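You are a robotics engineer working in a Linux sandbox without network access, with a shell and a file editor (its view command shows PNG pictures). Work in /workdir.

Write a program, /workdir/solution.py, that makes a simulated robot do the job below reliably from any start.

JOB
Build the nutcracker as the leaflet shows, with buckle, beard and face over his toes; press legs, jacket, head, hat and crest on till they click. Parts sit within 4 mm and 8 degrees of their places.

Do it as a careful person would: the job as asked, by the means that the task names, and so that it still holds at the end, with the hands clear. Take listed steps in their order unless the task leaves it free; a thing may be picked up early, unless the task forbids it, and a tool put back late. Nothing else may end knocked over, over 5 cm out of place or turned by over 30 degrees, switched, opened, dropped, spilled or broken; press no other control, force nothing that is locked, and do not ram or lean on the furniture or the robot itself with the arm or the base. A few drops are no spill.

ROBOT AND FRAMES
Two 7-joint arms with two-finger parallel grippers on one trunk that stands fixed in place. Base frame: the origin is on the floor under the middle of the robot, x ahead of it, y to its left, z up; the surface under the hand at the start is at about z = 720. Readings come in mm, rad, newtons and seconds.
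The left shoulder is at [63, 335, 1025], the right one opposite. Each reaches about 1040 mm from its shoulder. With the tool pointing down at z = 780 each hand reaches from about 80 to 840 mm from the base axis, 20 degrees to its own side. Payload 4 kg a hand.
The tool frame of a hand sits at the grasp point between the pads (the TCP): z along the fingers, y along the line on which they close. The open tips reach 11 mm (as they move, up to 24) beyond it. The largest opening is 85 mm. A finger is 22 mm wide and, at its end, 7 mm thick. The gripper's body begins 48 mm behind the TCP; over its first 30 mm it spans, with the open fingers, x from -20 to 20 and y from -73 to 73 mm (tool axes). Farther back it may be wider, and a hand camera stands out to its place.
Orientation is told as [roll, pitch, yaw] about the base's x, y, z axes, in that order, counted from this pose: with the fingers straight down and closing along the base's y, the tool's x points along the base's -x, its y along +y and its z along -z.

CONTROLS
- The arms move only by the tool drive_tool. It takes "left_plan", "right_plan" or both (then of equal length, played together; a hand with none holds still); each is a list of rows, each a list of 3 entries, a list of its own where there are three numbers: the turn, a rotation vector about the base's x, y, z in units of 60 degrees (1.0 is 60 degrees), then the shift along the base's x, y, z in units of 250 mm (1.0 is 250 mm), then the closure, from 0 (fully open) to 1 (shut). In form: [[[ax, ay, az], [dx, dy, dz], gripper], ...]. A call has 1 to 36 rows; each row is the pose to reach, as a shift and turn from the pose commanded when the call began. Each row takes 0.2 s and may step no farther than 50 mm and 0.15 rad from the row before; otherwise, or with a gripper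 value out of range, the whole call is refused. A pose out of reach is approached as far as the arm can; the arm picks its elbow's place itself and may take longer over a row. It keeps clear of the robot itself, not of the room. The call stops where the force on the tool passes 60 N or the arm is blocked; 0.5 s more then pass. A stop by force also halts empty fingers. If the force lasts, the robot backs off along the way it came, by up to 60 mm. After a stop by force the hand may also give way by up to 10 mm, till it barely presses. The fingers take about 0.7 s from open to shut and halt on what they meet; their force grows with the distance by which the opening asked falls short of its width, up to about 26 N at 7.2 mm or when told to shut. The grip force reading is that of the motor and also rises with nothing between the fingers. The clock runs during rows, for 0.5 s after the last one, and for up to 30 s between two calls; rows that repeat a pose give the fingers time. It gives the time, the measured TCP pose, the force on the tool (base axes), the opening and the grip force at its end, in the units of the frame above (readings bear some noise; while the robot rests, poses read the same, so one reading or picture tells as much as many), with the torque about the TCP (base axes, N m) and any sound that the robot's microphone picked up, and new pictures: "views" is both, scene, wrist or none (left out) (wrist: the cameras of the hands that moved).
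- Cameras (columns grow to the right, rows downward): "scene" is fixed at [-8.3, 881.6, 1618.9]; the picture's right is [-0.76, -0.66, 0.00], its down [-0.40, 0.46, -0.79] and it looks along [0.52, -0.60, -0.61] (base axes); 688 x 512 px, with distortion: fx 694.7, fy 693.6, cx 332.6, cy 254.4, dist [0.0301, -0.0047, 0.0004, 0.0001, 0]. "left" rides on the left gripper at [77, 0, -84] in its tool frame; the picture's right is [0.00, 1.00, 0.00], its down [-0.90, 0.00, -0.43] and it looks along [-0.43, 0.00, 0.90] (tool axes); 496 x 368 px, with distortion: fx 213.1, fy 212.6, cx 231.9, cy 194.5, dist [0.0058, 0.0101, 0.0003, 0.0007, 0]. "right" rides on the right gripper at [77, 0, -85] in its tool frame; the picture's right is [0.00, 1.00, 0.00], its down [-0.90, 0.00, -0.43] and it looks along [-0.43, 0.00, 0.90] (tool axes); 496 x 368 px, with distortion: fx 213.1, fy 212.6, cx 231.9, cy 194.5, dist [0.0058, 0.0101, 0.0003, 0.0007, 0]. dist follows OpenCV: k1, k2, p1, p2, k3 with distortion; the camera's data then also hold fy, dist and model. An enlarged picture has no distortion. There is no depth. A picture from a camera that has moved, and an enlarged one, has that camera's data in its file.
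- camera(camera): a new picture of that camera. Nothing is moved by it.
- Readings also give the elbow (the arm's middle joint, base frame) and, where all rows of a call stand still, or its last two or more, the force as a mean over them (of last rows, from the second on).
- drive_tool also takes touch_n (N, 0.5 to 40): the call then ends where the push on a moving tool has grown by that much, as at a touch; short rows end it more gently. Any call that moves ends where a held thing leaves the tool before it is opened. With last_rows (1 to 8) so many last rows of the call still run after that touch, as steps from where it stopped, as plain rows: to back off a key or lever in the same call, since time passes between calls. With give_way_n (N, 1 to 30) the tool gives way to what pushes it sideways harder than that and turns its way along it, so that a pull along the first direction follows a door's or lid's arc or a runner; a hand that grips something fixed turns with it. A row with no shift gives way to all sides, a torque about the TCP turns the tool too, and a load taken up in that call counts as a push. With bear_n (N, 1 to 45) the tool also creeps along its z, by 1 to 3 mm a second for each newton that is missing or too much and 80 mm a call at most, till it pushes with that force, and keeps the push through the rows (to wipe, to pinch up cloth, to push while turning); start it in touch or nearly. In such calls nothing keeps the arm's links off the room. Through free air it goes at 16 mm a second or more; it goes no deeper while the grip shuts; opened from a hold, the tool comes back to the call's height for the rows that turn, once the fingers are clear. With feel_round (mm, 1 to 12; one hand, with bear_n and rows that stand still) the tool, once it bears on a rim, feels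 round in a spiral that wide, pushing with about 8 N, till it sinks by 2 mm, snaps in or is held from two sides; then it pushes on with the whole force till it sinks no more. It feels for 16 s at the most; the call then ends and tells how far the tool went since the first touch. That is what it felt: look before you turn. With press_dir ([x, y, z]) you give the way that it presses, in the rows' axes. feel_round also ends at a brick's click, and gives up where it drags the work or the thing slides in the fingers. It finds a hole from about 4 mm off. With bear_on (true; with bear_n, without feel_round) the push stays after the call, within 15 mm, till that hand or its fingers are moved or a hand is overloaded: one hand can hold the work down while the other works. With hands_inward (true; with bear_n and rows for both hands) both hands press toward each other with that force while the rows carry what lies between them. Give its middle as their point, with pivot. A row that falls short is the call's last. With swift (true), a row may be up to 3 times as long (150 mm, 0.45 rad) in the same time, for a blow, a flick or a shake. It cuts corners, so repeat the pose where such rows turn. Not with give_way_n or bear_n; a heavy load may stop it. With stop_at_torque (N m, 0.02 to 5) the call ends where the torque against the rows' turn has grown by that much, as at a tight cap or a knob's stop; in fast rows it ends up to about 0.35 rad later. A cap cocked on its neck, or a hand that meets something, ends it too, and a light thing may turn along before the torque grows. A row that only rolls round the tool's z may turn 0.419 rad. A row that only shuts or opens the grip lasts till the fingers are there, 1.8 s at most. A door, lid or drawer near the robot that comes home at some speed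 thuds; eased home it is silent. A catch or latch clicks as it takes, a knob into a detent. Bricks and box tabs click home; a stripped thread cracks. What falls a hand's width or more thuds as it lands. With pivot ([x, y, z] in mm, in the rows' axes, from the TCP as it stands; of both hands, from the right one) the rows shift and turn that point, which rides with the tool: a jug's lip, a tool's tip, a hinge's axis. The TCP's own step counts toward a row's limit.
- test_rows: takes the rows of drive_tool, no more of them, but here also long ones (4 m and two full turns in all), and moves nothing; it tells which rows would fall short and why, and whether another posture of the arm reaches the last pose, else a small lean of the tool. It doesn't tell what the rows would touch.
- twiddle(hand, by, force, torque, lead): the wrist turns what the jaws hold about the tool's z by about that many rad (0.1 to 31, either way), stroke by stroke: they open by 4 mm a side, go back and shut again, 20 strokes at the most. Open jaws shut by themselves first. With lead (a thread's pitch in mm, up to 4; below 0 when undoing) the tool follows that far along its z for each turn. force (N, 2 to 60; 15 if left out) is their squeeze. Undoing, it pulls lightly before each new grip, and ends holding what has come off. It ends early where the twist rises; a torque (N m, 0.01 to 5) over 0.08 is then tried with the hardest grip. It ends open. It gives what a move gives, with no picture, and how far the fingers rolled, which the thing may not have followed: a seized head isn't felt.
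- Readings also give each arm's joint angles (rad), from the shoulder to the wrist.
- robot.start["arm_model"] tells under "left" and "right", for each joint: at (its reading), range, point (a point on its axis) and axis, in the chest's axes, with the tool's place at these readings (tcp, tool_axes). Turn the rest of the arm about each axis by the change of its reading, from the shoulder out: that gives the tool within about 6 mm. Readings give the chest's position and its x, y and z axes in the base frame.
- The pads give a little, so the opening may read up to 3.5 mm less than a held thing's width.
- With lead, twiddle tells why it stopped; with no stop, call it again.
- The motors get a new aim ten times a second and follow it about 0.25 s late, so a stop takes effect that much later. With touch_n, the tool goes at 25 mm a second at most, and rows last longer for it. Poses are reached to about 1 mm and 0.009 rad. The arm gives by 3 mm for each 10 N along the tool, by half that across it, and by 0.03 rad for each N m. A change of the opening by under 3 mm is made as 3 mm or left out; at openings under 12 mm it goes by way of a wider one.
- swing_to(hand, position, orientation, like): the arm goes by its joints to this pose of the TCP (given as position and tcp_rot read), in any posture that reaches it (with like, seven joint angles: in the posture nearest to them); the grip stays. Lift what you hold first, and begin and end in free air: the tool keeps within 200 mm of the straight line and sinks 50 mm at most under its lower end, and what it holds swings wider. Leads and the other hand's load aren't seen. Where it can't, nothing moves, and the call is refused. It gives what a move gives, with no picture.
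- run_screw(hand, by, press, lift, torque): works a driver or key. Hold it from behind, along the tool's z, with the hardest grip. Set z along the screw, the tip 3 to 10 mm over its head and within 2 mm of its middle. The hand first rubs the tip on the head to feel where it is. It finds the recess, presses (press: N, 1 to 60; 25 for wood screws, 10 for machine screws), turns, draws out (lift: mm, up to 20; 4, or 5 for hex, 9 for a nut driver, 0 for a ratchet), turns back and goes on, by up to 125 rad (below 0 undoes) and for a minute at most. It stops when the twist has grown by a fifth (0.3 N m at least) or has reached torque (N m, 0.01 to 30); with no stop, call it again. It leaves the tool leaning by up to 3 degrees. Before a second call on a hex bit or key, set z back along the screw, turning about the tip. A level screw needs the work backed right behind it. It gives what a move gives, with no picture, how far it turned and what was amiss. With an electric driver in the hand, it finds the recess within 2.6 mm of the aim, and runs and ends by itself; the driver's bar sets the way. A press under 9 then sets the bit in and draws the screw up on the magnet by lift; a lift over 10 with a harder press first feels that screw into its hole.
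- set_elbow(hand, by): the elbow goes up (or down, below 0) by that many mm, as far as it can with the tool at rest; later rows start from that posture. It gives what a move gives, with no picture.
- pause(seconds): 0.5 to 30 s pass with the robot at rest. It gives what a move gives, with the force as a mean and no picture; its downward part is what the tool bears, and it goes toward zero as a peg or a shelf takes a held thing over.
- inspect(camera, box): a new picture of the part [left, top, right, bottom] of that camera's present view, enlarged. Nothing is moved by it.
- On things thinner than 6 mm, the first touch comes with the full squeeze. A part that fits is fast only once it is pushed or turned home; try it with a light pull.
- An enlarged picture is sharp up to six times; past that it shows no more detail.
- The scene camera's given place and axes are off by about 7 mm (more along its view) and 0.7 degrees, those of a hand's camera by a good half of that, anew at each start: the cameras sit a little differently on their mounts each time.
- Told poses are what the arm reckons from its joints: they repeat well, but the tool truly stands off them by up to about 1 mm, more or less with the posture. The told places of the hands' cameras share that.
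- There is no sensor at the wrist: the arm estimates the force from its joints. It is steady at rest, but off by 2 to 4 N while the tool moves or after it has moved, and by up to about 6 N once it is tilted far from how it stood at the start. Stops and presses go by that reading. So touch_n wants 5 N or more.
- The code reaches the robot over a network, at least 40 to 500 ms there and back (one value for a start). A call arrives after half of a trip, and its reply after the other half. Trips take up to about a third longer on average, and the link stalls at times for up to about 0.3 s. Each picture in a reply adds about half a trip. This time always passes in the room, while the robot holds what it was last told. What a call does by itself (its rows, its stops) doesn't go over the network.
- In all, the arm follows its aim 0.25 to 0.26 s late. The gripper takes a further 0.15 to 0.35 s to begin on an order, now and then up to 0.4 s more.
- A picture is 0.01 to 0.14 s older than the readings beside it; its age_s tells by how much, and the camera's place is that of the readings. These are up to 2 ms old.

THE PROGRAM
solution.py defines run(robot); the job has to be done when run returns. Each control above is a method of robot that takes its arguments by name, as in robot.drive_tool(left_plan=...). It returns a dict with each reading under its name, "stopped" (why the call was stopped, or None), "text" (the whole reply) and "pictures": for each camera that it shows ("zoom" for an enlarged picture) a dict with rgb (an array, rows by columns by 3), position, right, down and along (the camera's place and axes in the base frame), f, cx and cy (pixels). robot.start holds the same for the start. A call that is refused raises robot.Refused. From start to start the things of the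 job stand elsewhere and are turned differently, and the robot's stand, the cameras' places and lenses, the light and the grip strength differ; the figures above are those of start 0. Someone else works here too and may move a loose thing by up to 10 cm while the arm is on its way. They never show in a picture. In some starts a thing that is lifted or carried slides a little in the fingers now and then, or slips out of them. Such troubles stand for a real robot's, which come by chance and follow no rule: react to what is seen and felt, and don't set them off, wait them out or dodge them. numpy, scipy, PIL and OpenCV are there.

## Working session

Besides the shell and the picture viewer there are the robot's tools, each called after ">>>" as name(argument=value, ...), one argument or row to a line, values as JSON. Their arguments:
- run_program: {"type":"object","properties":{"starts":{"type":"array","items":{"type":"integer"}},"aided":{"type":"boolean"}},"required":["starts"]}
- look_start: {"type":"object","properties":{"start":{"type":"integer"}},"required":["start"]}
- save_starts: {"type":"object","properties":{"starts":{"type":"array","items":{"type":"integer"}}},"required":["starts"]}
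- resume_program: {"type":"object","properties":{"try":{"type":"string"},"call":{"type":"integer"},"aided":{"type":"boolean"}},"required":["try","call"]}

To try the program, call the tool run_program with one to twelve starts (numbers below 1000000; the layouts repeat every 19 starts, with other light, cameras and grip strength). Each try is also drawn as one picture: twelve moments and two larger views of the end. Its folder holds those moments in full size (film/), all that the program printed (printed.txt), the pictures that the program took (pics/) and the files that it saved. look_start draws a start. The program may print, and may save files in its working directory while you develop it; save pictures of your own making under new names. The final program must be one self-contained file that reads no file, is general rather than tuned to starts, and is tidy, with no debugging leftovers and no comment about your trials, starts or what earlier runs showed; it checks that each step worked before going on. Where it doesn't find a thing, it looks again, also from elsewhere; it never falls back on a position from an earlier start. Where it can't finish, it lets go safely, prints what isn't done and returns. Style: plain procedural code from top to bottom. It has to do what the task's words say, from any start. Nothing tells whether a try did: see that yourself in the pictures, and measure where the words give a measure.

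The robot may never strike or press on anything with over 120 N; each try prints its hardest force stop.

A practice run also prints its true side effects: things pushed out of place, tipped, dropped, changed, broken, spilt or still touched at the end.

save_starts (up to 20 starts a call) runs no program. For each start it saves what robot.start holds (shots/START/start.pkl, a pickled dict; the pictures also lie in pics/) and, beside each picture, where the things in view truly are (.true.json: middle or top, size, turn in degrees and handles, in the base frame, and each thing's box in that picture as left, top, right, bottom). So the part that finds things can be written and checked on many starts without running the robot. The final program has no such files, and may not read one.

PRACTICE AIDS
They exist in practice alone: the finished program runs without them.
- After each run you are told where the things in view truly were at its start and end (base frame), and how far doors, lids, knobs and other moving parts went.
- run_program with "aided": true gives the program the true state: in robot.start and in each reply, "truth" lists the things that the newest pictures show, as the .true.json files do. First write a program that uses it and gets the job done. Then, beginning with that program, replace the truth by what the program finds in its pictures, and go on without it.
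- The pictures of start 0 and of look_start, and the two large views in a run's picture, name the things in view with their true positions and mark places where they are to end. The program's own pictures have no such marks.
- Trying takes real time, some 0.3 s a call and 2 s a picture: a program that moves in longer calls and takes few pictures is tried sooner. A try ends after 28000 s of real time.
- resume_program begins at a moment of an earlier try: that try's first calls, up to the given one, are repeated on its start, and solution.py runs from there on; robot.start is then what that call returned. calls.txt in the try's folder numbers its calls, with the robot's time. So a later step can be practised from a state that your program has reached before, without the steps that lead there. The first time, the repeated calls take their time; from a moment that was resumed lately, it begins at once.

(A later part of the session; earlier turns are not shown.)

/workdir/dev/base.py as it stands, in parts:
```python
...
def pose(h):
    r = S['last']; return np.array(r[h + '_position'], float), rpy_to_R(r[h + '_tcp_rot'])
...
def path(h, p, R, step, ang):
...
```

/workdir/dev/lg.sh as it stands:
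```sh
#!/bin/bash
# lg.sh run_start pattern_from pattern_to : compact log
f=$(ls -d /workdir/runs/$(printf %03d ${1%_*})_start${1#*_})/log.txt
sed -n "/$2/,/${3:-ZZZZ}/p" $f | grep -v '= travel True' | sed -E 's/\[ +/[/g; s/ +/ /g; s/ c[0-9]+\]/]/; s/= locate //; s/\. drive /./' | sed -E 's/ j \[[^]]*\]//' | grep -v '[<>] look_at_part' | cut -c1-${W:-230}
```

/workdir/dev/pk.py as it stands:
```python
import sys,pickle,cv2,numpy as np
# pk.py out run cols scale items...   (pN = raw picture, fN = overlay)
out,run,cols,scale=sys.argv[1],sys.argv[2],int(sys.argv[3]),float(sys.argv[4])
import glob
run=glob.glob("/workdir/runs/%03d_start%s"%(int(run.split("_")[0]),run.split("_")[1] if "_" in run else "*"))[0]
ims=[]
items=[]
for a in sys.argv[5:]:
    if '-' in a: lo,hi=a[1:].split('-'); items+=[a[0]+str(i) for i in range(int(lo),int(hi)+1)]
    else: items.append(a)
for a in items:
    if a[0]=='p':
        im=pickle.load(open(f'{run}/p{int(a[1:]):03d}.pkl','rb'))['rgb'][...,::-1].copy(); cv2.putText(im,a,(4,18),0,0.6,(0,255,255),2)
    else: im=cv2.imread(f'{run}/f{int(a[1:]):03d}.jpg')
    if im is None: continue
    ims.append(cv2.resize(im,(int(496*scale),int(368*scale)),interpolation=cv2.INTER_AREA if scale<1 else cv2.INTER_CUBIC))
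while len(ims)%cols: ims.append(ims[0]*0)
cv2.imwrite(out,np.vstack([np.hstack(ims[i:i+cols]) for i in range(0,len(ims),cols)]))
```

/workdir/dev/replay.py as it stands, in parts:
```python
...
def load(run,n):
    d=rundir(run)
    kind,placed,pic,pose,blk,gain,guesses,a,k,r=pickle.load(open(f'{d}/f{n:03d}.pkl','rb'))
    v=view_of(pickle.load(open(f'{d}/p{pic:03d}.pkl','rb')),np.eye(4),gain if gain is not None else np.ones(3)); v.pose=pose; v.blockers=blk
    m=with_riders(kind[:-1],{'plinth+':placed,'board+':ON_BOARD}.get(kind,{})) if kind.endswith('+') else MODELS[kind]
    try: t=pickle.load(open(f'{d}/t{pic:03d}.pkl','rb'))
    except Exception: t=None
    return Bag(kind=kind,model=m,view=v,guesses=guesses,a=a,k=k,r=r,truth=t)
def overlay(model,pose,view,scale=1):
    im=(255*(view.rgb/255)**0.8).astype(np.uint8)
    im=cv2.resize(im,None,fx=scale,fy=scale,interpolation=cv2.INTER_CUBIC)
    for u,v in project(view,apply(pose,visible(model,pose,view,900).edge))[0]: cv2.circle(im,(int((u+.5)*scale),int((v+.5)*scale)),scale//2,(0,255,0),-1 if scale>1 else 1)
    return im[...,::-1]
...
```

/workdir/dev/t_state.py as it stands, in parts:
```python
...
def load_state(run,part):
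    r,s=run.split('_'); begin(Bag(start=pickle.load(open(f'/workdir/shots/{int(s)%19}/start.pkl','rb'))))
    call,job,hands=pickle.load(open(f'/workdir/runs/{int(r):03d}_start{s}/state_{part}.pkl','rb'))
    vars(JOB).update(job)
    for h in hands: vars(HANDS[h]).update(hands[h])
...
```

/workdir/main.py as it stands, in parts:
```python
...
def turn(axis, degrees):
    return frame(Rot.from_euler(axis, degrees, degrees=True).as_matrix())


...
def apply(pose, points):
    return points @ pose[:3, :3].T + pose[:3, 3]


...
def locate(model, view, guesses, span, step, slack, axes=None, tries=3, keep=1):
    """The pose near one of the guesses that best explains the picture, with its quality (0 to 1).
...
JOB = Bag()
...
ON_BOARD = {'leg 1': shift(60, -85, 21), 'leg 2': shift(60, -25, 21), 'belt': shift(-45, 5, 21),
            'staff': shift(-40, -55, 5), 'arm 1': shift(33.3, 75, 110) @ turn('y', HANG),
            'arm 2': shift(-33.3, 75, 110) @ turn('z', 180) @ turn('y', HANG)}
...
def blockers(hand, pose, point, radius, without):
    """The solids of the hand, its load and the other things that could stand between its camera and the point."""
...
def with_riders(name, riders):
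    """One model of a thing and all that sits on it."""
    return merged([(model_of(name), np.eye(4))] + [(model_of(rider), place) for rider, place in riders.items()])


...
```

```bash
cd /workdir && W=170 dev/lg.sh 20_4 'fit_part crest' | grep -v 'holds_steady\|n170\|n96' | head -50; cat src/e_plan.py
```

```text
[414 t721] > fit_part crest
[414 t721] = plan crest right w28.2 lean0 tilt 42 at [872.6 -206.1 747.7] goal None end [587.9 -12.3 728.9]zyz[60. 88.5 -0. ]
[414 t721] > take crest
[416 t721] .r 12 [685.4 -62.2 935.9] F [-1.5 -1.6 -1.2] gap 42.4 
[417 t736] .r 9 [783. -207.6 841.5] F [-1.1 -0.6 -0.2] gap 42.4 
[418 t739] .r 7 [841.4 -235.8 795.4] F [1. -4. -1.1] gap 42.4 
[419 t742] f157 p141 crest q0.91 e0.94 c0.88 n3 [865.7 -202.7 728.7]zyz[4.6 87.8 -1.9] ERR [0.8 -0.6 0.3] yaw 0 tilt 88/88
[419 t742] f158 p141 crest q0.91 e0.94 c0.88 n39 [865.7 -202.7 728.7]zyz[4.6 87.8 -1.6] ERR [0.8 -0.6 0.3] yaw -0 tilt 88/88
[420 t742] .r 17 {'touch_n': 10} [872.4 -205.9 748.3] F [-0.4 -1.8 -2.3] gap 42.4 
[421 t746] f159 p142 crest q0.85 e0.92 c0.67 n3 [865.9 -202.3 728.8]zyz[4.4 87.8 1.4] ERR [1. -0.3 0.3] yaw 0 tilt 88/88
[422 t746] .r 1 [872.3 -205.9 748.8] F [0.4 -2.5 -0.5] gap 17.6 
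[423 t750] .r 1 [871.8 -205.1 746.9] F [-0.5 -1.4 -1.7] gap 42.4 
[424 t751] .r 6 [840.8 -236.3 797. ] F [-1.2 -0.2 0. ] gap 42.4 
[424 t753] = plan crest right w28.2 lean0 tilt 42 at [872.3 -205.6 747.7] goal None end [587.9 -12.3 728.9]zyz[60. 88.5 -0. ]
[424 t753] > take crest
[426 t753] .r 3 [840.9 -234.6 795.8] F [-0.7 -0.5 0.7] gap 42.4 
[427 t764] f160 p143 crest q0.52 e0.46 c0.63 n3 [863.7 -199.6 729. ]zyz[18.3 88.6 -10.4] ERR [0.1 1.8 0.3] yaw -0 tilt 89/88
[427 t764] f161 p143 crest q0.97 e0.99 c0.84 n40 [867.2 -207.2 729.1]zyz[44.8 88.3 0.3] ERR [0.2 -0.2 0.5] yaw 0 tilt 88/88
[427 t764] = plan crest right w18.9 lean0 tilt 42 at [873.8 -200.7 748.4] goal None end [595. -14.1 728.9]zyz[90. 88.5 0. ]
[427 t764] > take crest
[429 t764] .r 3 [843.1 -231.4 797. ] F [-1.5 -1.8 -0.3] gap 33.3 
[430 t776] f162 p144 crest q0.96 e0.98 c0.83 n3 [866.9 -207.5 729.1]zyz[44.7 88.3 0. ] ERR [-0.1 -0.6 0.5] yaw -0 tilt 88/88
[430 t776] f163 p144 crest q0.96 e0.98 c0.83 n39 [866.9 -207.5 729.1]zyz[44.7 88.3 0.1] ERR [-0.1 -0.6 0.5] yaw 0 tilt 88/88
[431 t776] .r 16 {'touch_n': 10} [873.8 -200.4 748.6] F [0.8 -1.2 -0.7] gap 33.3 
[432 t781] f164 p145 crest q0.92 e0.96 c0.76 n3 [866.9 -207.3 728.9]zyz[44.7 88.3 3.4] ERR [-0. -0.4 0.3] yaw -0 tilt 88/88
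[433 t781] .r 1 [873.7 -200.7 748.3] F [1.1 -1.3 -0.3] gap 18.9 
[434 t783] .r 6 [873.7 -200.6 776.4] F [0.7 -1.2 -3.1] gap 18.9 
[435 t785] f165 p146 crest q0.95 e0.97 c0.85 n1 [867.9 -207.4 758.2]zyz[44.4 88.3 0.5] ERR [-0. -0.5 -0.4] yaw -0 tilt 88/88
[435 t785] = look_at_load True hold [-18.8 -0.8 -7.5]zyz[-0.2 130.3 -0. ]
[435 t785] = plan None
[435 t785] = plan None
Stopped: no grip takes the crest to its place. Not done: crest, staff.
[435 t785] > put_aside right
[437 t785] .r 12 [639.8 -178.5 787.1] F [0.9 -2.1 1.6] gap 18.9 
[438 t790] .r 15 {'touch_n': 7} [641.7 -178. 746.6] F [-1.9 -3.8 2.7] gap 18.9 
[439 t794] .r 1 [641.6 -178. 745.7] F [-1.7 -3.3 0.8] gap 28.5 
[440 t795] .r 7 [628.3 -191.6 808.1] F [-1.2 -1.3 -0.9] gap 28.5 
[440 t797] < put_aside True
[440 t797] > park right
[442 t797] .r 11 [429.5 -599.7 1000.1] F [0.4 1. -1.1] gap 28.5 
[442 t801] > park left
[444 t801] .l 3 [430.2 599.8 1000.3] F [-2.5 1.5 0.3] gap 62.4 


# ---------------------------------------------------------------- planning grips

def grip_lines(point, widest, headings=(0,), dislike=0.0, slant=0, lean=0):
    """Ways to close the fingers about a point of a part; heading 0 closes along its y.

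    A slant tips the closing line toward the part's axis. So does a lean, but the part then rights itself in the grip.
    """
    return [Bag(pose=turn('z', heading * bool(slant)) @ shift(point) @ turn('z', heading * (not slant)) @ turn('x', slant)
                @ DOWN, widest=widest, dislike=dislike, lean=lean, skew=11 if slant % 90 else 3.5) for heading in headings]


def round_from(least):
    """Headings at least so many degrees off the part's front and back."""
    return [heading for heading in range(0, 360, 15) if least <= heading % 180 <= 180 - least]


SQUARE = (0, 90, 180, 270)
GRIP_LINES = {
    'leg': grip_lines((0, 0, 58), 27),
    'skirt': grip_lines((0, 0, 41), 19, SQUARE) + grip_lines((0, 0, 14), 59, round_from(0), 0.8),
    'belt': grip_lines((0, 0, 8), 53, round_from(30)),
    'jacket': (grip_lines((0, 0, 48), 57, round_from(60)) + grip_lines((0, 0, 54), 68, (0, 180), 0.5)
               + grip_lines((0, 0, 74), 15, SQUARE, 0.8) + grip_lines((0, -25, 29), 59, range(0, 360, 30), 1, 90)
               + grip_lines((0, 25, 29), 59, range(0, 360, 30), 1, -90)),
    'arm': (sum((grip_lines((9.5, 0, -1), 23, (0, 180), abs(lean) / 5, lean=lean) for lean in (0, -8, 8, -12, 12, -16, 16, -20, 20)), [])
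            + grip_lines((7.7, 0, -20), 21.5, (0, 180), 1) + grip_lines((7.7, 0, -38), 21.5, round_from(0), 2)),
    'head': grip_lines((0, 0, 30), 49, round_from(30)),
    'hat': grip_lines((0, 0, 30), 57),
    'crest': (grip_lines((0, 0, 18), 20) + grip_lines((0, 0, 14), 29, dislike=1.5, slant=90)
              + sum((grip_lines((0, 0, 14), 33, dislike=2.5, slant=slant) for slant in (-60, -40, -20, 20, 40, 60)), [])),
    'staff': (grip_lines((0, 0, 100), 10) + grip_lines((0, 0, 70), 10, dislike=0.2)
              + grip_lines((0, 0, 161), 19, dislike=1.5)),
}
TILTS = [0] + [side * tilt for tilt in (5, 12, 25, 38, 50, 63, 76, 90, 102, 115, 130) for side in (1, -1)]
PAD_SPOTS = [(0, 16, 0), (0, 10, 0.25), (0, 7, 0.5), (0, 5, 0.8), (6, 5, 1.1), (-6, 5, 1.1), (0, 3, 1.8)]     # aside, deep, dislike
FITS_EVERY = {'leg': 15, 'hat': 15, 'crest': 15, 'staff': 15, 'skirt': 180}       # degrees


def opening_for(width):
    return np.minimum(width + (9 if JOB.cramped else 14), 85)


def pinch(points):
    """What the pads would meet, from points about the finger tips: its width, its middle, and by how far the two
    touches miss each other. None if a small error in placing the pads would change the width."""
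    edge = np.maximum(np.abs(points[:, 0]) - 11, np.abs(points[:, 2] + 19) - 19)
    if not (edge < -2).any() or np.ptp(points[edge < 2, 1]) - np.ptp(points[edge < -2, 1]) > 3:
        return None
    points = points[edge < 0]
    low, high = points[:, 1].min(), points[:, 1].max()
    one, other = points[points[:, 1] < low + 0.4, ::2], points[points[:, 1] > high - 0.4, ::2]
    return Bag(width=high - low, middle=(high + low) / 2, skew=cKDTree(one).query(other)[0].min())


def blindness(kind, eye):
    """How badly a camera at this point of the part's frame can tell the part's pose."""
    model = MODELS[kind]
    points, normals = [values[::1 + len(values) // 200] for values in (model.skin, model.normal)]
    points = points[np.sum(unit(eye - points) * normals, 1) > 0.3]
    heights = points[~hidden(model.solids, points, eye), 2]
    return 2 * ramp(np.ptp(heights) / np.ptp(model.skin[:, 2]), 0.6, 0.3) + 0.5 * faceless(kind, eye)


def grips_of(kind):
    """All grips of a part: tool poses in the part's frame, with widths and dislikes."""
    if kind not in JOB.grips:
        firm = build(firm_pieces(kind), 1.2)
        points, rows = np.float32(np.vstack([firm.skin, firm.edge[firm.sharp]])), []
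        for line, tilt, (aside, deep, shallow) in product(GRIP_LINES[kind], TILTS, PAD_SPOTS):
            tips = turn('y', tilt) @ shift(aside, 0, deep)
            met = pinch(apply(inverse(line.pose @ tips), points))
            if met and met.width < line.widest and met.skew < line.skew and (deep == 10 or not line.lean):
                pose = line.pose @ turn('x', -line.lean) @ tips @ shift(0, met.middle, -tip(met.width))
                if box_distance(pose[None], hand_boxes(met.width)[2:], points[::3])[0] > 1:
                    blind = blindness(kind, apply(pose, HANDS['left'].mount[:3, 3]))
                    rows.append((pose, met.width, line.dislike + shallow + blind, line.lean))
        JOB.grips[kind] = Bag(**dict(zip(('pose', 'width', 'dislike', 'lean'), map(np.array, zip(*rows)))))
    return JOB.grips[kind]


def roll_of(pose):
    """How far a lying part is rolled about its own axis."""
    return np.degrees(np.arctan2(pose[2, 1], -pose[2, 0]))


def turned_copies(name, pose):
    """The poses in which the part would do as well; a round one that lies gets its y axis level."""
    step = FITS_EVERY.get(kind_of(name), 360)
    first = -roll_of(pose) if step < 90 and pose[2, 2] < 0.7 else 0
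    return [pose @ turn('z', first + yaw) for yaw in range(0, 360, step)]


def table_top():
    """The part of the table that is known to be there: all that lies between the things on it."""
    feet = np.vstack([apply(pose, model_of(name).corners)[:, :2] for name, pose in JOB.poses.items()])
    return Delaunay(feet[ConvexHull(feet).vertices])


def free_spots(name, cloud):
    """A few roomy places on the table, among the things that stood there."""
    spots = np.mgrid[570:780:25, -500:550:25, :1].reshape(3, -1).T + JOB.table * UP
    for side in ((30, 0), (-30, 0), (0, 30), (0, -30)):
        spots = spots[JOB.top.find_simplex(spots[:, :2] + side) >= 0]
    room = cloud.tree.query(spots + 20 * UP)[0]
    worth = np.minimum(room, 120) - norm(spots - JOB.poses[name][:3, 3]) / 12 - np.abs(spots[:, 0] - 650) / 10
    chosen = []
    for i in np.argsort(-worth):
        if room[i] > 62 and len(chosen) < 5 and all(norm(spots[i] - other) > 80 for other in chosen):
            chosen.append(spots[i])
    return chosen


def halts(name, cloud, resting):
    """Poses in which the part could be put down on the way, to be taken anew."""
    kind = kind_of(name)
    rests = [] if kind in ('arm', 'staff') else [np.eye(4)]
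    if kind == 'arm' and resting[2, 2] < 0.7:
        rests += [shift(0, 0, 6.2) @ turn('y', 180), lying(kind, 0)[0], lying(kind, 180)[0]]
    elif resting[2, 2] < 0.7:
        rests += lying(kind, roll_of(turned_copies(name, resting)[0]))[:1]
    return [shift(spot) @ turn('z', yaw) @ rest for spot in free_spots(name, cloud) for rest in rests
            for yaw in range(0, 360, 15)]


def tightness(hand, pose, width, cloud):
    """How cramped it is to take or leave a part at this tool pose; endless where the hand doesn't fit."""
    least = -2 if JOB.cramped else 1
    room = clearance(hand, np.array([pose, shift(25 * UP) @ pose]), width, cloud).min()
    if room > least:
        backed = np.array([pose @ shift(0, 0, -far) for far in (0, 30, 60)])
        room = min(room, clearance(hand, backed, opening_for(width), cloud).min())
    return 1.5 * (max(12 - room, 0) / 11) ** 2 + max(1 - room, 0) if room > least else np.inf


def plan(name, goals, holder=None):
    """The first move of the easiest chain of at most three that takes the part to one of the goals.

    A move takes the part with one hand and leaves it at a goal or on a free spot of the table. With a holder, the
    first move goes on with the grip that this hand has.
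    """
    grips, cloud, hands = grips_of(kind_of(name)), obstacles(name), list(HANDS.values())
    count = len(grips.pose)
    poses, widths = np.vstack([grips.pose] * 2), np.tile(grips.width, 2)
    dislikes, owners = np.tile(grips.dislike, 2) + 4, np.repeat([0, 1], count)
    starts = turned_copies(name, JOB.poses[name])
    if holder:
        poses, widths = np.vstack([poses, inverse(holder.hold)[None]]), np.r_[widths, holder.width]
        dislikes, owners, starts = np.r_[dislikes, np.inf], np.r_[owners, hands.index(holder)], []
    stations, cost, checked = [], np.zeros((0, len(poses))), np.zeros((0, len(poses)), bool)
    boxes = np.array([hand_boxes(gap) for gap in np.r_[widths, opening_for(widths)]])
    for with_halts in (False, True):
        added = halts(name, cloud, JOB.poses[name]) if with_halts else goals + starts
        rows = np.zeros((len(added), len(poses)))
        for row, station in zip(rows, added):
            tools = station @ poses
            row[(above_table(np.vstack([tools] * 2), boxes).reshape(2, -1) < 1.3).any(0)] = np.inf
            for i, hand in enumerate(hands):
                wanted = (owners == i) & (row == 0)
                row[wanted] = effort(hand, tools[wanted]) + 0.1 * with_halts
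                if not with_halts and len(starts) and any(station is start for start in starts):
                    row[wanted] += 0.25 * ramp(np.sum(tools[wanted, :3, :3] * tool(hand)[:3, :3], (1, 2)), 3, 2.8)
        stations += added
        cost, checked = np.vstack([cost, rows]), np.vstack([checked, np.isinf(rows)])
        while chain := cheapest_chain(cost, dislikes, len(goals), len(starts), 3 if with_halts else 1):
            unchecked = [(station, grip, rivals) for station, grip, rivals in chain if not checked[station, grip]]
            if not unchecked:
                grip, end = chain[0][1], chain[0 if holder else 1][0]
                return Bag(hand=hands[owners[grip]], width=widths[grip], lean=grips.lean[grip % count],
                           start=stations[chain[0][0]], grip=poses[grip], end=stations[end],
                           goal=end if end < len(goals) else None)
            for station, grip, rivals in unchecked:
                order = np.argsort(np.where(checked[station], np.inf, cost[station] + rivals))
                for other in {grip, *order[:25 if with_halts else 8]}:
                    if not checked[station, other]:
                        cost[station, other] += tightness(hands[owners[other]], stations[station] @ poses[other],
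                                                          widths[other], cloud)
                        checked[station, other] = True
    return None


def cheapest_chain(cost, dislikes, goals, starts, moves):
    """The (station, grip, cost of each grip otherwise) at each taking and leaving along the cheapest chain.

    Rows of cost are stations: goals, starts, then halts. Columns are grips; with no starts the last is in hand.
    """
    to_go = np.r_[np.zeros(goals), np.full(len(cost) - goals, np.inf)]
    stages = []
    for _ in range(moves):
        leaving = cost + to_go[:, None]
        carrying = leaving.min(0)
        taking = cost + (carrying + dislikes)
        stages.append((leaving.argmin(0), taking.argmin(1), carrying + dislikes))
        best = taking.min(1)
        to_go = np.r_[np.zeros(goals), np.full(starts, np.inf), best[goals + starts:]]
    if np.isinf(best[goals:goals + starts].min() if starts else carrying[-1]):
        return []
    chain, station = [], goals + best[goals:goals + starts].argmin() if starts else None
    for leave, take, onward in stages[::-1]:
        grip, so_far = len(dislikes) - 1, np.full(len(dislikes), np.inf)
        if station is not None:
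            grip, so_far = take[station], cost[station] + dislikes
            chain.append((station, grip, onward))
        station = leave[grip]
        chain.append((station, grip, so_far))
        if station < goals:
            return chain
```

```bash
cd /workdir && W=190 dev/lg.sh 20_5 'fit_part staff' | grep -v 'holds_steady\|n170\|n96' | head -42 | cut -c1-170; sed -n '/^def refine/,$p' src/b_vision.py; python3 dev/pk.py /tmp/a.png 20_10 3 1 f165 f166 f168 f169 f172 p130
```

```text
[341 t578] > fit_part staff
[341 t578] = plan staff right w8.8 lean0 tilt 50 at [601.5 370.7 803. ] goal 0 end [686.7 113.2 725.9][0. 0. 96.6]
[341 t578] > take staff
[343 t578] .r 17 [588.8 322.7 845.2] F [0.7 0.2 0.6] gap 23.1 
[344 t588] f121 p113 staff q0.81 e0.73 c0.95 n3 [603.8 378.9 723.2][0.3 -1.3 73.5] ERR [-1.3 -6.1 -1.4] yaw -0 tilt 1/0
[345 t588] .r 15 {'touch_n': 10} [600.7 366.2 802. ] F [-0.6 0.4 -0.2] gap 23.1 
[346 t592] f122 p114 staff q0.88 e0.86 c0.92 n3 [604.8 382.2 723.1][0.2 -0.3 82.2] ERR [0. -1.3 -1.4] yaw 0 tilt 0/0
[347 t592] .r 6 [588.8 322.3 845.6] F [-0.7 -0.3 -0.2] gap 23.1 
[347 t595] = plan staff right w8.8 lean0 tilt 63 at [601.6 368.8 799.9] goal 12 end [686.7 113.2 725.9][0. 0. -83.4]
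[347 t595] > take staff
[349 t595] .r 15 [512. 220.5 856.7] F [-0.1 0.5 0. ] gap 23.1 
[350 t608] .r 10 [586.8 313. 829. ] F [-1.1 0. -0.6] gap 23.1 
[351 t611] f123 p115 staff q0.88 e0.83 c0.97 n3 [604.5 381.3 726. ][-0.3 -0.1 -104.4] ERR [-0. -1.7 1.5] yaw -0 tilt 0/0
[352 t611] .r 16 {'touch_n': 10} [601.5 368.1 801.9] F [-0.7 -0.5 -0.2] gap 23.1 
[353 t615] f124 p116 staff q0.90 e0.87 c0.94 n3 [604.9 382.7 726. ][-0.4 0.2 -102.1] ERR [0.4 -0.7 1.5] yaw -0 tilt 0/0
[354 t615] .r 2 [602.8 368.9 803.5] F [-0.2 -1.6 -0.6] gap 23.1 
[355 t617] .r 2 [602. 369.9 803.2] F [-0.7 -0.9 -1.6] gap 23.1 
[356 t618] .r 1 [602. 369.6 802.9] F [-0.9 -0.7 -1.1] gap 8.8 
[357 t620] .r 6 [602.3 369.4 831. ] F [0.1 -0.2 -2.1] gap 8.8 
[358 t622] f125 p117 staff q0.87 e0.85 c0.91 n1 [605.3 382.5 754.7][-0.6 0.3 -104.1] ERR [0.1 -0.2 1.2] yaw -0 tilt 1/0
[358 t622] = look_at_load True hold [62. -0.3 -46.5]zyz[179.4 62.8 -179.2]
[358 t622] = plan staff right w8.8 lean0 tilt 63 at [687.7 100.2 802.3] goal 12 end [686.7 113.2 725.9][0. 0. -83.4]
[358 t622] > put_on right staff
[360 t622] .r 23 [687.6 100.7 846.8] F [0. 0.2 -1. ] gap 8.8 
[361 t629] f126 p118 staff q0.81 e0.79 c0.85 n1 [686.8 112.5 770. ][0.1 -0.7 -83. ] ERR [0.5 -0.6 0.5] yaw -0 tilt 1/1
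[361 t629] = look_at_load True hold [62.7 -0.3 -45.9]zyz[179.5 63.2 -179.2]
[362 t629] f129 p119 plinth+ q0.74 e0.63 c0.93 n3 [652.6 155.4 720. ][0.1 0.1 95.6] ERR [-0.4 0.4 0.5] yaw 3 tilt 0/0
[362 t629] = measure_figure [684.6 109.7 724.9][0.1 0. -85.3]
[364 t629] .r 8 [684.7 96.4 826.8] F [-0.5 0.1 0.6] gap 8.8 
[365 t635] f130 p120 staff q0.82 e0.81 c0.83 n1 [684.1 109.6 750.3][-0.1 0.3 -85.1] ERR [0.3 0.3 0.8] yaw -0 tilt 0/0
[365 t635] = look_at_load True hold [62.3 0.1 -46.3]zyz[179.6 62.9 -179.2]
[366 t635] .r 2 [685.6 96.9 824.6] F [-1. -0.1 -0.4] gap 8.8 
[367 t638] .r 11 {'touch_n': 8} [685.9 96.9 820.3] F [-1.9 -0.6 -0.8] gap 8.8 ["stopped in row 6 (right hand): the force on the tool changed by as much as was asked; the 
[368 t640] .r 14 {'bear_n': 9} [685.2 96.5 819. ] F [-5.3 -2.9 8.2] gap 8.8 
[369 t644] .r 3 [684.2 97.2 819.1] F [-0.1 -0.1 -0.2] gap 8.8 
[369 t645] < put_on blocked
[369 t645] = plan staff right w8.8 lean0 tilt 63 at [685.6 98.5 801.5] goal 12 end [685. 111.4 725. ][0. 0. -84.4]
[369 t645] > put_on right staff
[371 t645] .r 8 [686.4 98.6 844.9] F [-0.5 1. -0.7] gap 8.8 
[372 t649] f133 p121 staff q0.83 e0.82 c0.84 n1 [685.8 110.6 768.9][-0.1 -0.7 -84.5] ERR [-0.2 -0.4 1.4] yaw 0 tilt 1/1
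[372 t649] = look_at_load True hold [62. -0.2 -45.5]zyz[179.5 63.4 -179.1]
[373 t649] f136 p122 plinth+ q0.85 e0.82 c0.89 n3 [653.2 155.4 720.4][0.1 -0.1 92.9] ERR [0.2 0.3 0.9] yaw -0 tilt 0/0
def refine(model, start, view, axes, slack, reach):
    """Pulls the model's edges onto the picture's. Slack tells how far it may shift along and turn about the axes."""
    pose, hub = start, model.middle * UP
    mm = pixel_size(view, apply(pose, hub))
    to_axes = np.kron(np.eye(2), axes.T)
    stiffness = to_axes.T @ np.diag(1 / np.r_[slack[:3], np.radians(slack[3:])] ** 2) @ to_axes
    for count, span in enumerate(np.geomspace(max(reach / mm, 2), max(0.7 / mm, 1.8), 8)):
        if count % 3 == 0:
            seen = visible(model, pose, view, 700)
        if len(seen.edge) < 12:
            break
        offset, clear, rate = match_edges(view, seen, pose, span)
        centre = apply(pose, hub)
        jacobian = np.c_[rate, np.cross(apply(pose, seen.edge) - centre, rate)]
        weight = clear * seen.length / (1 + (offset / (0.4 * span)) ** 2)
        weight *= 60 / len(weight) / max(0.25 / mm, 0.4) ** 2
        drift = np.r_[apply(start, hub) - centre, rotvec(start[:3, :3] @ pose[:3, :3].T)]
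        step = np.linalg.solve(jacobian.T @ (jacobian * weight[:, None]) + stiffness,
                               jacobian.T @ (weight * offset) + stiffness @ drift)
        pose = frame(spin(step[3:]), centre + step[:3]) @ shift(-centre) @ pose
    return pose


def evidence(model, pose, view):
    """Sums of (edges met, edges in sight, colours met, colours in sight)."""
    seen = visible(model, pose, view, 1500)
    if min(len(seen.edge), len(seen.skin)) < 12:
        return np.array([0, 1, 0, 1.0])
    near = max(0.6 / pixel_size(view, apply(pose, model.middle)), 1.2)
    offset, clear, _ = match_edges(view, seen, pose, near)
    like = sample(view.like[..., :4], project(view, apply(pose, seen.skin))[0])
    like = np.c_[like, sample(view.like[..., 4:], project(view, apply(pose, seen.skin))[0])]
    return np.array([seen.length @ (clear * ramp(np.abs(offset), 1.6 * near, 0.6 * near)), seen.length.sum(),
                     seen.area @ like[np.arange(len(like)), seen.colour], seen.area.sum()])


def ranking(sums):
    """Scores rows of evidence against each other, so that explaining more of the picture counts."""
    return ((sums[..., 0] - 0.3 * sums[..., 1]) / sums[..., 1].max()
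            + (sums[..., 2] - 0.35 * sums[..., 3]) / sums[..., 3].max())


def coarse_maps(view, shrink):
    """Small pictures: edge strength in 8 directions, then likeness to each colour, inside a neutral border."""
    size = tuple(np.maximum(view.size * shrink, 8).astype(int).tolist())
    small = cv2.resize(view.tone, size, interpolation=cv2.INTER_AREA)
    gx, gy = cv2.Sobel(small, -1, 1, 0) / 8, cv2.Sobel(small, -1, 0, 1) / 8
    xx, xy, yy = (gx * gx).sum(2), (gx * gy).sum(2), (gy * gy).sum(2)
    strength, angle = ramp(np.sqrt(xx + yy), 1.5, 12) ** 0.7, np.arctan2(2 * xy, xx - yy)
    maps = [cv2.dilate(np.float32(strength * np.cos(angle - k * np.pi / 4).clip(0) ** 2), np.ones((2, 2))) for k in range(8)]
    maps = [cv2.GaussianBlur(m, (0, 0), 0.7) for m in maps]
    maps += [cv2.resize(like, size, interpolation=cv2.INTER_AREA) for like in cv2.split(view.like)]
    return np.pad(np.array(maps), ((0, 0), (1, 1), (1, 1)), constant_values=0.3), np.array(size)


def best_shifts(model, view, guesses, span, step, axes=None):
    """Slides each guess along the axes; gives its best pose and a rough score for each, the most promising first."""
    counts = [np.arange(-(reach // step), reach // step + 1) * step for reach in span]
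    offsets = np.stack(np.meshgrid(*counts), -1).reshape(-1, 3) @ (np.eye(3) if axes is None else axes).T
    maps, size = coarse_maps(view, min(1, pixel_size(view, apply(guesses[0], model.middle)) / (0.6 * step)))
    slides = np.float32(offsets @ view.pose[:3, :3])
    poses, sums = [], []
    for guess in guesses:
        seen = visible(model, guess, view, 220, whole=True)
        normal = edge_normals(view, seen, guess)[3]
        layer = np.r_[np.round(np.arctan2(normal[:, 1], normal[:, 0]) * 8 / np.pi).astype(int) % 8, 8 + seen.colour]
        local = np.float32(project(view, apply(guess, np.vstack([seen.edge, seen.skin])))[1])
        scale = np.float32(view.f) / np.maximum(local[:, 2, None] + slides[:, 2], 1)
        u, v = [np.clip(((local[:, k, None] + slides[:, k]) * scale + np.float32(view.centre[k] + 0.5))
                        * np.float32(size[k] / view.size[k]) + 1, 0, size[k] + 1).astype(int) for k in (0, 1)]
        values = maps[layer[:, None], v, u]
        edges, colours = seen.length @ values[:len(normal)], seen.area @ values[len(normal):]
        best = np.argmax(edges / (seen.length.sum() + 1) + colours / (seen.area.sum() + 1))
        poses.append(shift(offsets[best]) @ guess)
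        sums.append([edges[best], seen.length.sum(), colours[best], seen.area.sum()])
    sums = np.array(sums) + 1e-6
    return [(poses[i], sums[i, 0] / sums[i, 1] + sums[i, 2] / sums[i, 3]) for i in np.argsort(-ranking(sums))]


def locate(model, view, guesses, span, step, slack, axes=None, tries=3, keep=1):
    """The pose near one of the guesses that best explains the picture, with its quality (0 to 1).

    Span tells how far to search along each of the axes. With no axes the thing rests on a level top: then x runs
    along a lying thing, which is free to roll about it. So many first guesses as keep tells are also tried in place.
    """
    starts = []
    for pose, _ in best_shifts(model, view, guesses, span, step, axes):
        if len(starts) < tries and all(apart(pose, other)[1] > 3 * tries for other in starts):
            starts.append(pose)
    fits = []
    for pose in guesses[:keep] + starts:
        own_axes, own_slack = axes, np.array(slack, float)
        if axes is None:
            own_axes = turn('z', np.degrees(np.arctan2(pose[1, 2], pose[0, 2])))[:3, :3]
            own_slack[3] = 20 if abs(pose[2, 2]) < 0.7 else slack[3]
        fits.append(refine(model, pose, view, own_axes, own_slack, 1.5 * step))
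    sums = np.array([evidence(model, pose, view) for pose in fits])
    best = (ranking(sums) + 0.02 * (np.arange(len(fits)) == 0)).argmax()
    edges, colours = sums[best, 0] / sums[best, 1], sums[best, 2] / sums[best, 3]
    return Bag(pose=fits[best], quality=edges ** 0.6 * max(colours, ramp(edges, 0.7, 1)) ** 0.4)
```

View /tmp/a.png

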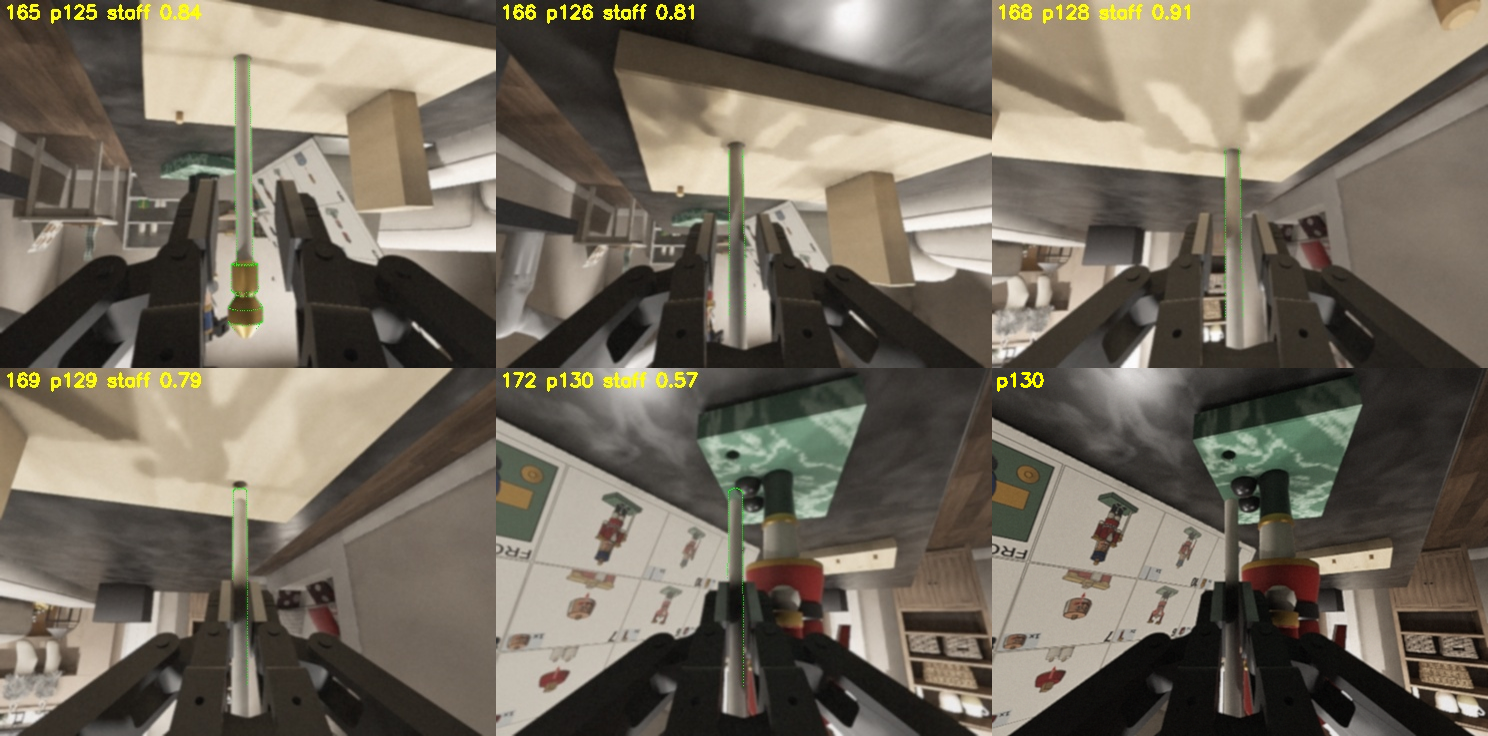

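```bash
cd /workdir && cat dev/replay.py | head -40; sed -n 86,135p src/a_shapes.py
```

```text
import pickle,sys,glob,numpy as np
sys.path.insert(0,'/workdir')
import main as M
from main import *
np.set_printoptions(precision=1,suppress=True,linewidth=200)
def rundir(r): a,b=r.split('_'); return f'/workdir/runs/{int(a):03d}_start{b}'
def load(run,n):
    d=rundir(run)
    kind,placed,pic,pose,blk,gain,guesses,a,k,r=pickle.load(open(f'{d}/f{n:03d}.pkl','rb'))
    v=view_of(pickle.load(open(f'{d}/p{pic:03d}.pkl','rb')),np.eye(4),gain if gain is not None else np.ones(3)); v.pose=pose; v.blockers=blk
    m=with_riders(kind[:-1],{'plinth+':placed,'board+':ON_BOARD}.get(kind,{})) if kind.endswith('+') else MODELS[kind]
    try: t=pickle.load(open(f'{d}/t{pic:03d}.pkl','rb'))
    except Exception: t=None
    return Bag(kind=kind,model=m,view=v,guesses=guesses,a=a,k=k,r=r,truth=t)
def overlay(model,pose,view,scale=1):
    im=(255*(view.rgb/255)**0.8).astype(np.uint8)
    im=cv2.resize(im,None,fx=scale,fy=scale,interpolation=cv2.INTER_CUBIC)
    for u,v in project(view,apply(pose,visible(model,pose,view,900).edge))[0]: cv2.circle(im,(int((u+.5)*scale),int((v+.5)*scale)),scale//2,(0,255,0),-1 if scale>1 else 1)
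    return im[...,::-1]
def ev(f,p):
    e=evidence(f.model,p,f.view); return f'e{e[0]/e[1]:.2f} c{e[2]/e[3]:.2f} n{e[1]:.0f}'

def pair(make, x):
    return [make(x), make(-x)]


SHAPES = {
    'leaflet': [squared('white', (210, 1.5, 0, 1.5), (210, 1.5, 265, 154.5)),
                squared('white', (210, 94, 0, 99), (210, 94, 3, 99))],
    'board': [squared('wood', (85, 115, 0), (85, 115, 20.5)),
              squared('wood', (28, 11.2, 20.5), (28, 11.2, 109.5), at=(0, 75))],
    'plinth': [squared('green', (65, 47, 0), (65, 47, 23), (64, 46, 24)),
               turned('hole', (5.5, 24), at=(-47, -28), sides=12),
               *pair(lambda x: turned('wood', (4, 24), (4, 35.8), (2.8, 37), at=(x, 0), sides=12), 14.5),
               *pair(lambda x: turned('black', (9.5, 24), (8.7, 28.6), (6.7, 32.7), (3.6, 35.2), (0.5, 36.2),
                                      at=(x, -24), sides=16, oval=1.16), 14.5)],
    'leg': [turned('black', (11.8, 0), (11.8, 6), (10.7, 13), (12.1, 36.6)),
            turned('gold', (13, 36.6), (13, 41), (11.6, 42)), turned('white', (11.6, 42), (12.6, 68)),
            turned('wood', (4, 68), (4, 77.5), (2.6, 79), sides=12), turned('hole', (5.3, 0), sides=12)],
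    'skirt': [turned('gold', (29, 0), (29, 4.9), sides=32), turned('red', (29, 4.9), (28.6, 11), (25.1, 28), sides=32),
              squared('wood', (9, 9, 28), (9, 9, 49.5), (7.5, 7.5, 51))],
    'belt': [turned('black', (25.2, 0), (26, 0.8), (26, 10.2), (25.2, 11), sides=32),
             squared('hole', (9.3, 9.3, 11)), squared('hole', (10.3, 10.3, 0)),
             squared('gold', (7.9, 1.4, 0.5), (7.9, 1.4, 10.5), at=(0, -26.8))],
    'jacket': [turned('red', (24, 0), (25, 1), (28, 57), (27, 58), sides=32), turned('gold', (12.5, 58), (12.5, 66)),
               squared('wood', (7, 7, 66), (7, 7, 75.5), (5.5, 5.5, 77)), squared('hole', (10.4, 10.4, 0)),
               *pair(lambda x: squared('hole', (5.3, 6.3, 58), at=(x, 0)), 19.5),
               squared('red', (5, 3.6, 3, 38.5), (5, 3.6, 52, 29.4)),
               squared('white', (1, 3.3, 28.4, -26.8), (11, 3.3, 43.8, -28.8), (11, 3.3, 63.9, -28.8))],
    'arm': [squared('gold', (18.4, 10.4, 0), (18.9, 10.9, 1), (18.9, 10.9, 4.2), (18.6, 10.6, 5.2), (17.9, 9.9, 5.9),
                    (16.9, 8.9, 6.2)),
            squared('wood', (3, 4, -12.5), (4, 5, -11.5), (4, 5, 0), at=(-13.3, 0)),
            turned('gold', (10.6, -7.4), (10.6, 0), at=(7.7, 0), sides=20),
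            turned('red', (8.4, -58), (10.4, -7.4), at=(7.7, 0), sides=20),
            turned('gold', (9.1, -64), (9.1, -58), at=(7.7, 0), sides=20),
            turned('white', (3.5, -76), (7.6, -71), (6.5, -64), at=(7.7, 0), sides=12)],
    'head': [turned('white', (27.2, 2), (27.2, 21), (24.2, 40.7), sides=20, arc=(-15, 195)),
             turned('skin', (22.6, 0), (23.6, 1), (24, 41), (23, 42), sides=32),
             squared('skin', (3.6, 5.5, 18, -25.5), (1.5, 2, 31, -22)),
             turned('wood', (6, 42), (6, 51.5), (4.5, 53), sides=16), squared('hole', (8.3, 8.3, 0))],
    'hat': [turned('gold', (26, 0), (26, 7.6), sides=32), turned('blue', (26, 7.6), (25, 8.9), (27.4, 34.7), sides=32),
            turned('gold', (27.4, 34.7), (28.1, 38.9), sides=32), turned('blue', (28.1, 38.9), (27, 40), sides=32),
            turned('wood', (3.5, 40), (3.5, 47.8), (2.3, 49), sides=12), turned('hole', (7.2, 0), sides=16)],
    'crest': [turned('gold', (9, 0), (9, 9.4), (6.35, 12.3), (9, 15.7), (9.5, 20.4), (6.9, 25.2), (1.7, 28.3), sides=20),
              turned('hole', (4.9, 0), sides=12)],
    'staff': [turned('white', (4.4, 0), (4.4, 137), sides=16),
              turned('gold', (6.9, 137), (6.9, 150), (4.1, 152), (9, 157.5), (9, 164), (3, 171), sides=16)],
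}


def build(pieces, spacing):
```

```bash
cd /workdir && cat > dev/t_board.py <<'E'
import sys; sys.path.insert(0,'/workdir/dev')
from replay import *
from t_state import load_state
import cv2
ims=[]
for run,fs in (('20_15',(131,132,133)),('20_10',(165,166,167,168)),('20_5',(121,122,123,124))):
    load_state(run,'staff')
    for n in fs:
        f=load(run,n); old=JOB.poses['board']
        f.view.blockers=f.view.blockers[:8]
        m=with_riders('board',{})
        fit=locate(m,f.view,[old@turn('z',y) for y in (0,-3,3)],(12,12,0),1.5,(6,6,0.5,0.15,0.15,3),keep=3)
        tb=[t for t in f.truth if 'board' in t['name']]; ts=[t for t in f.truth if 'staff' in t['name']][0]
        print(run,n,'q%.2f'%fit.quality,'old',apply(old,ON_BOARD['staff'][:3,3]),'new',apply(fit.pose,ON_BOARD['staff'][:3,3]),'yaw %.1f'%np.degrees(np.arctan2(fit.pose[1,0],fit.pose[0,0])),'staff',ts['centre'],ts['tilt'],'board',fit.pose[:3,3],[(t['centre'],t['yaw']) for t in tb])
        ims.append(overlay(with_riders('board',{'staff':ON_BOARD['staff']}),fit.pose,f.view))
ims+=[ims[0]*0]
cv2.imwrite('/tmp/a.png',np.vstack([np.hstack(ims[i:i+4]) for i in (0,4,8)]))
E
python3 dev/t_board.py
```

```text
20_15 131 q0.76 old [727.7 378.6 724.5] new [735.3 377.5 724.2] yaw -106.4 staff [737.0, 377.0, 811.0] 2 board [776.8 323.6 719.4] [([776.0, 324.0, 775.0], -106.0)]
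20_15 132 q0.76 old [727.7 378.6 724.5] new [733.6 376.6 723.8] yaw -105.6 staff [737.0, 377.0, 811.0] 2 board [775.9 323.3 719.1] [([776.0, 324.0, 775.0], -106.0)]
20_15 133 q0.78 old [727.7 378.6 724.5] new [733.6 376.7 724.6] yaw -105.7 staff [737.0, 377.0, 811.0] 2 board [775.8 323.3 719.7] [([776.0, 324.0, 775.0], -106.0)]
20_10 165 q0.80 old [633.4 484.7 724.3] new [632. 485. 724.] yaw -92.3 staff [632.0, 485.0, 810.0] 0 board [685.3 442.8 719.4] [([686.0, 443.0, 775.0], -92.0)]
20_10 166 q0.79 old [633.4 484.7 724.3] new [632.7 484.9 724.1] yaw -92.2 staff [632.0, 485.0, 810.0] 0 board [686.1 442.8 719.5] [([686.0, 443.0, 775.0], -92.0)]
20_10 167 q0.97 old [633.4 484.7 724.3] new [632.7 487.5 723.5] yaw -92.5 staff [632.0, 485.0, 810.0] 0 board [685.9 445.2 718.7] [([686.0, 443.0, 775.0], -92.0)]
20_10 168 q0.96 old [633.4 484.7 724.3] new [632.8 486.8 724.1] yaw -92.4 staff [632.0, 485.0, 810.0] 0 board [686.1 444.5 719.2] [([686.0, 443.0, 775.0], -92.0)]
20_5 121 q0.92 old [604.4 381.8 723.3] new [604.9 383.9 725.2] yaw -90.5 staff [605.0, 383.0, 810.0] 0 board [659.6 343.4 720.1] [([660.0, 342.0, 775.0], -90.0)]
20_5 122 q0.94 old [604.4 381.8 723.3] new [605.1 383.7 725.4] yaw -90.4 staff [605.0, 383.0, 810.0] 0 board [659.8 343.4 720.2] [([660.0, 342.0, 775.0], -90.0)]
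20_5 123 q0.95 old [604.4 381.8 723.3] new [604.5 383.  724.6] yaw -90.3 staff [605.0, 383.0, 810.0] 0 board [659.3 342.7 719.6] [([660.0, 342.0, 775.0], -90.0)]
20_5 124 q0.92 old [604.4 381.8 723.3] new [605.1 383.5 724.6] yaw -90.3 staff [605.0, 383.0, 810.0] 0 board [659.9 343.2 719.5] [([660.0, 342.0, 775.0], -90.0)]
```

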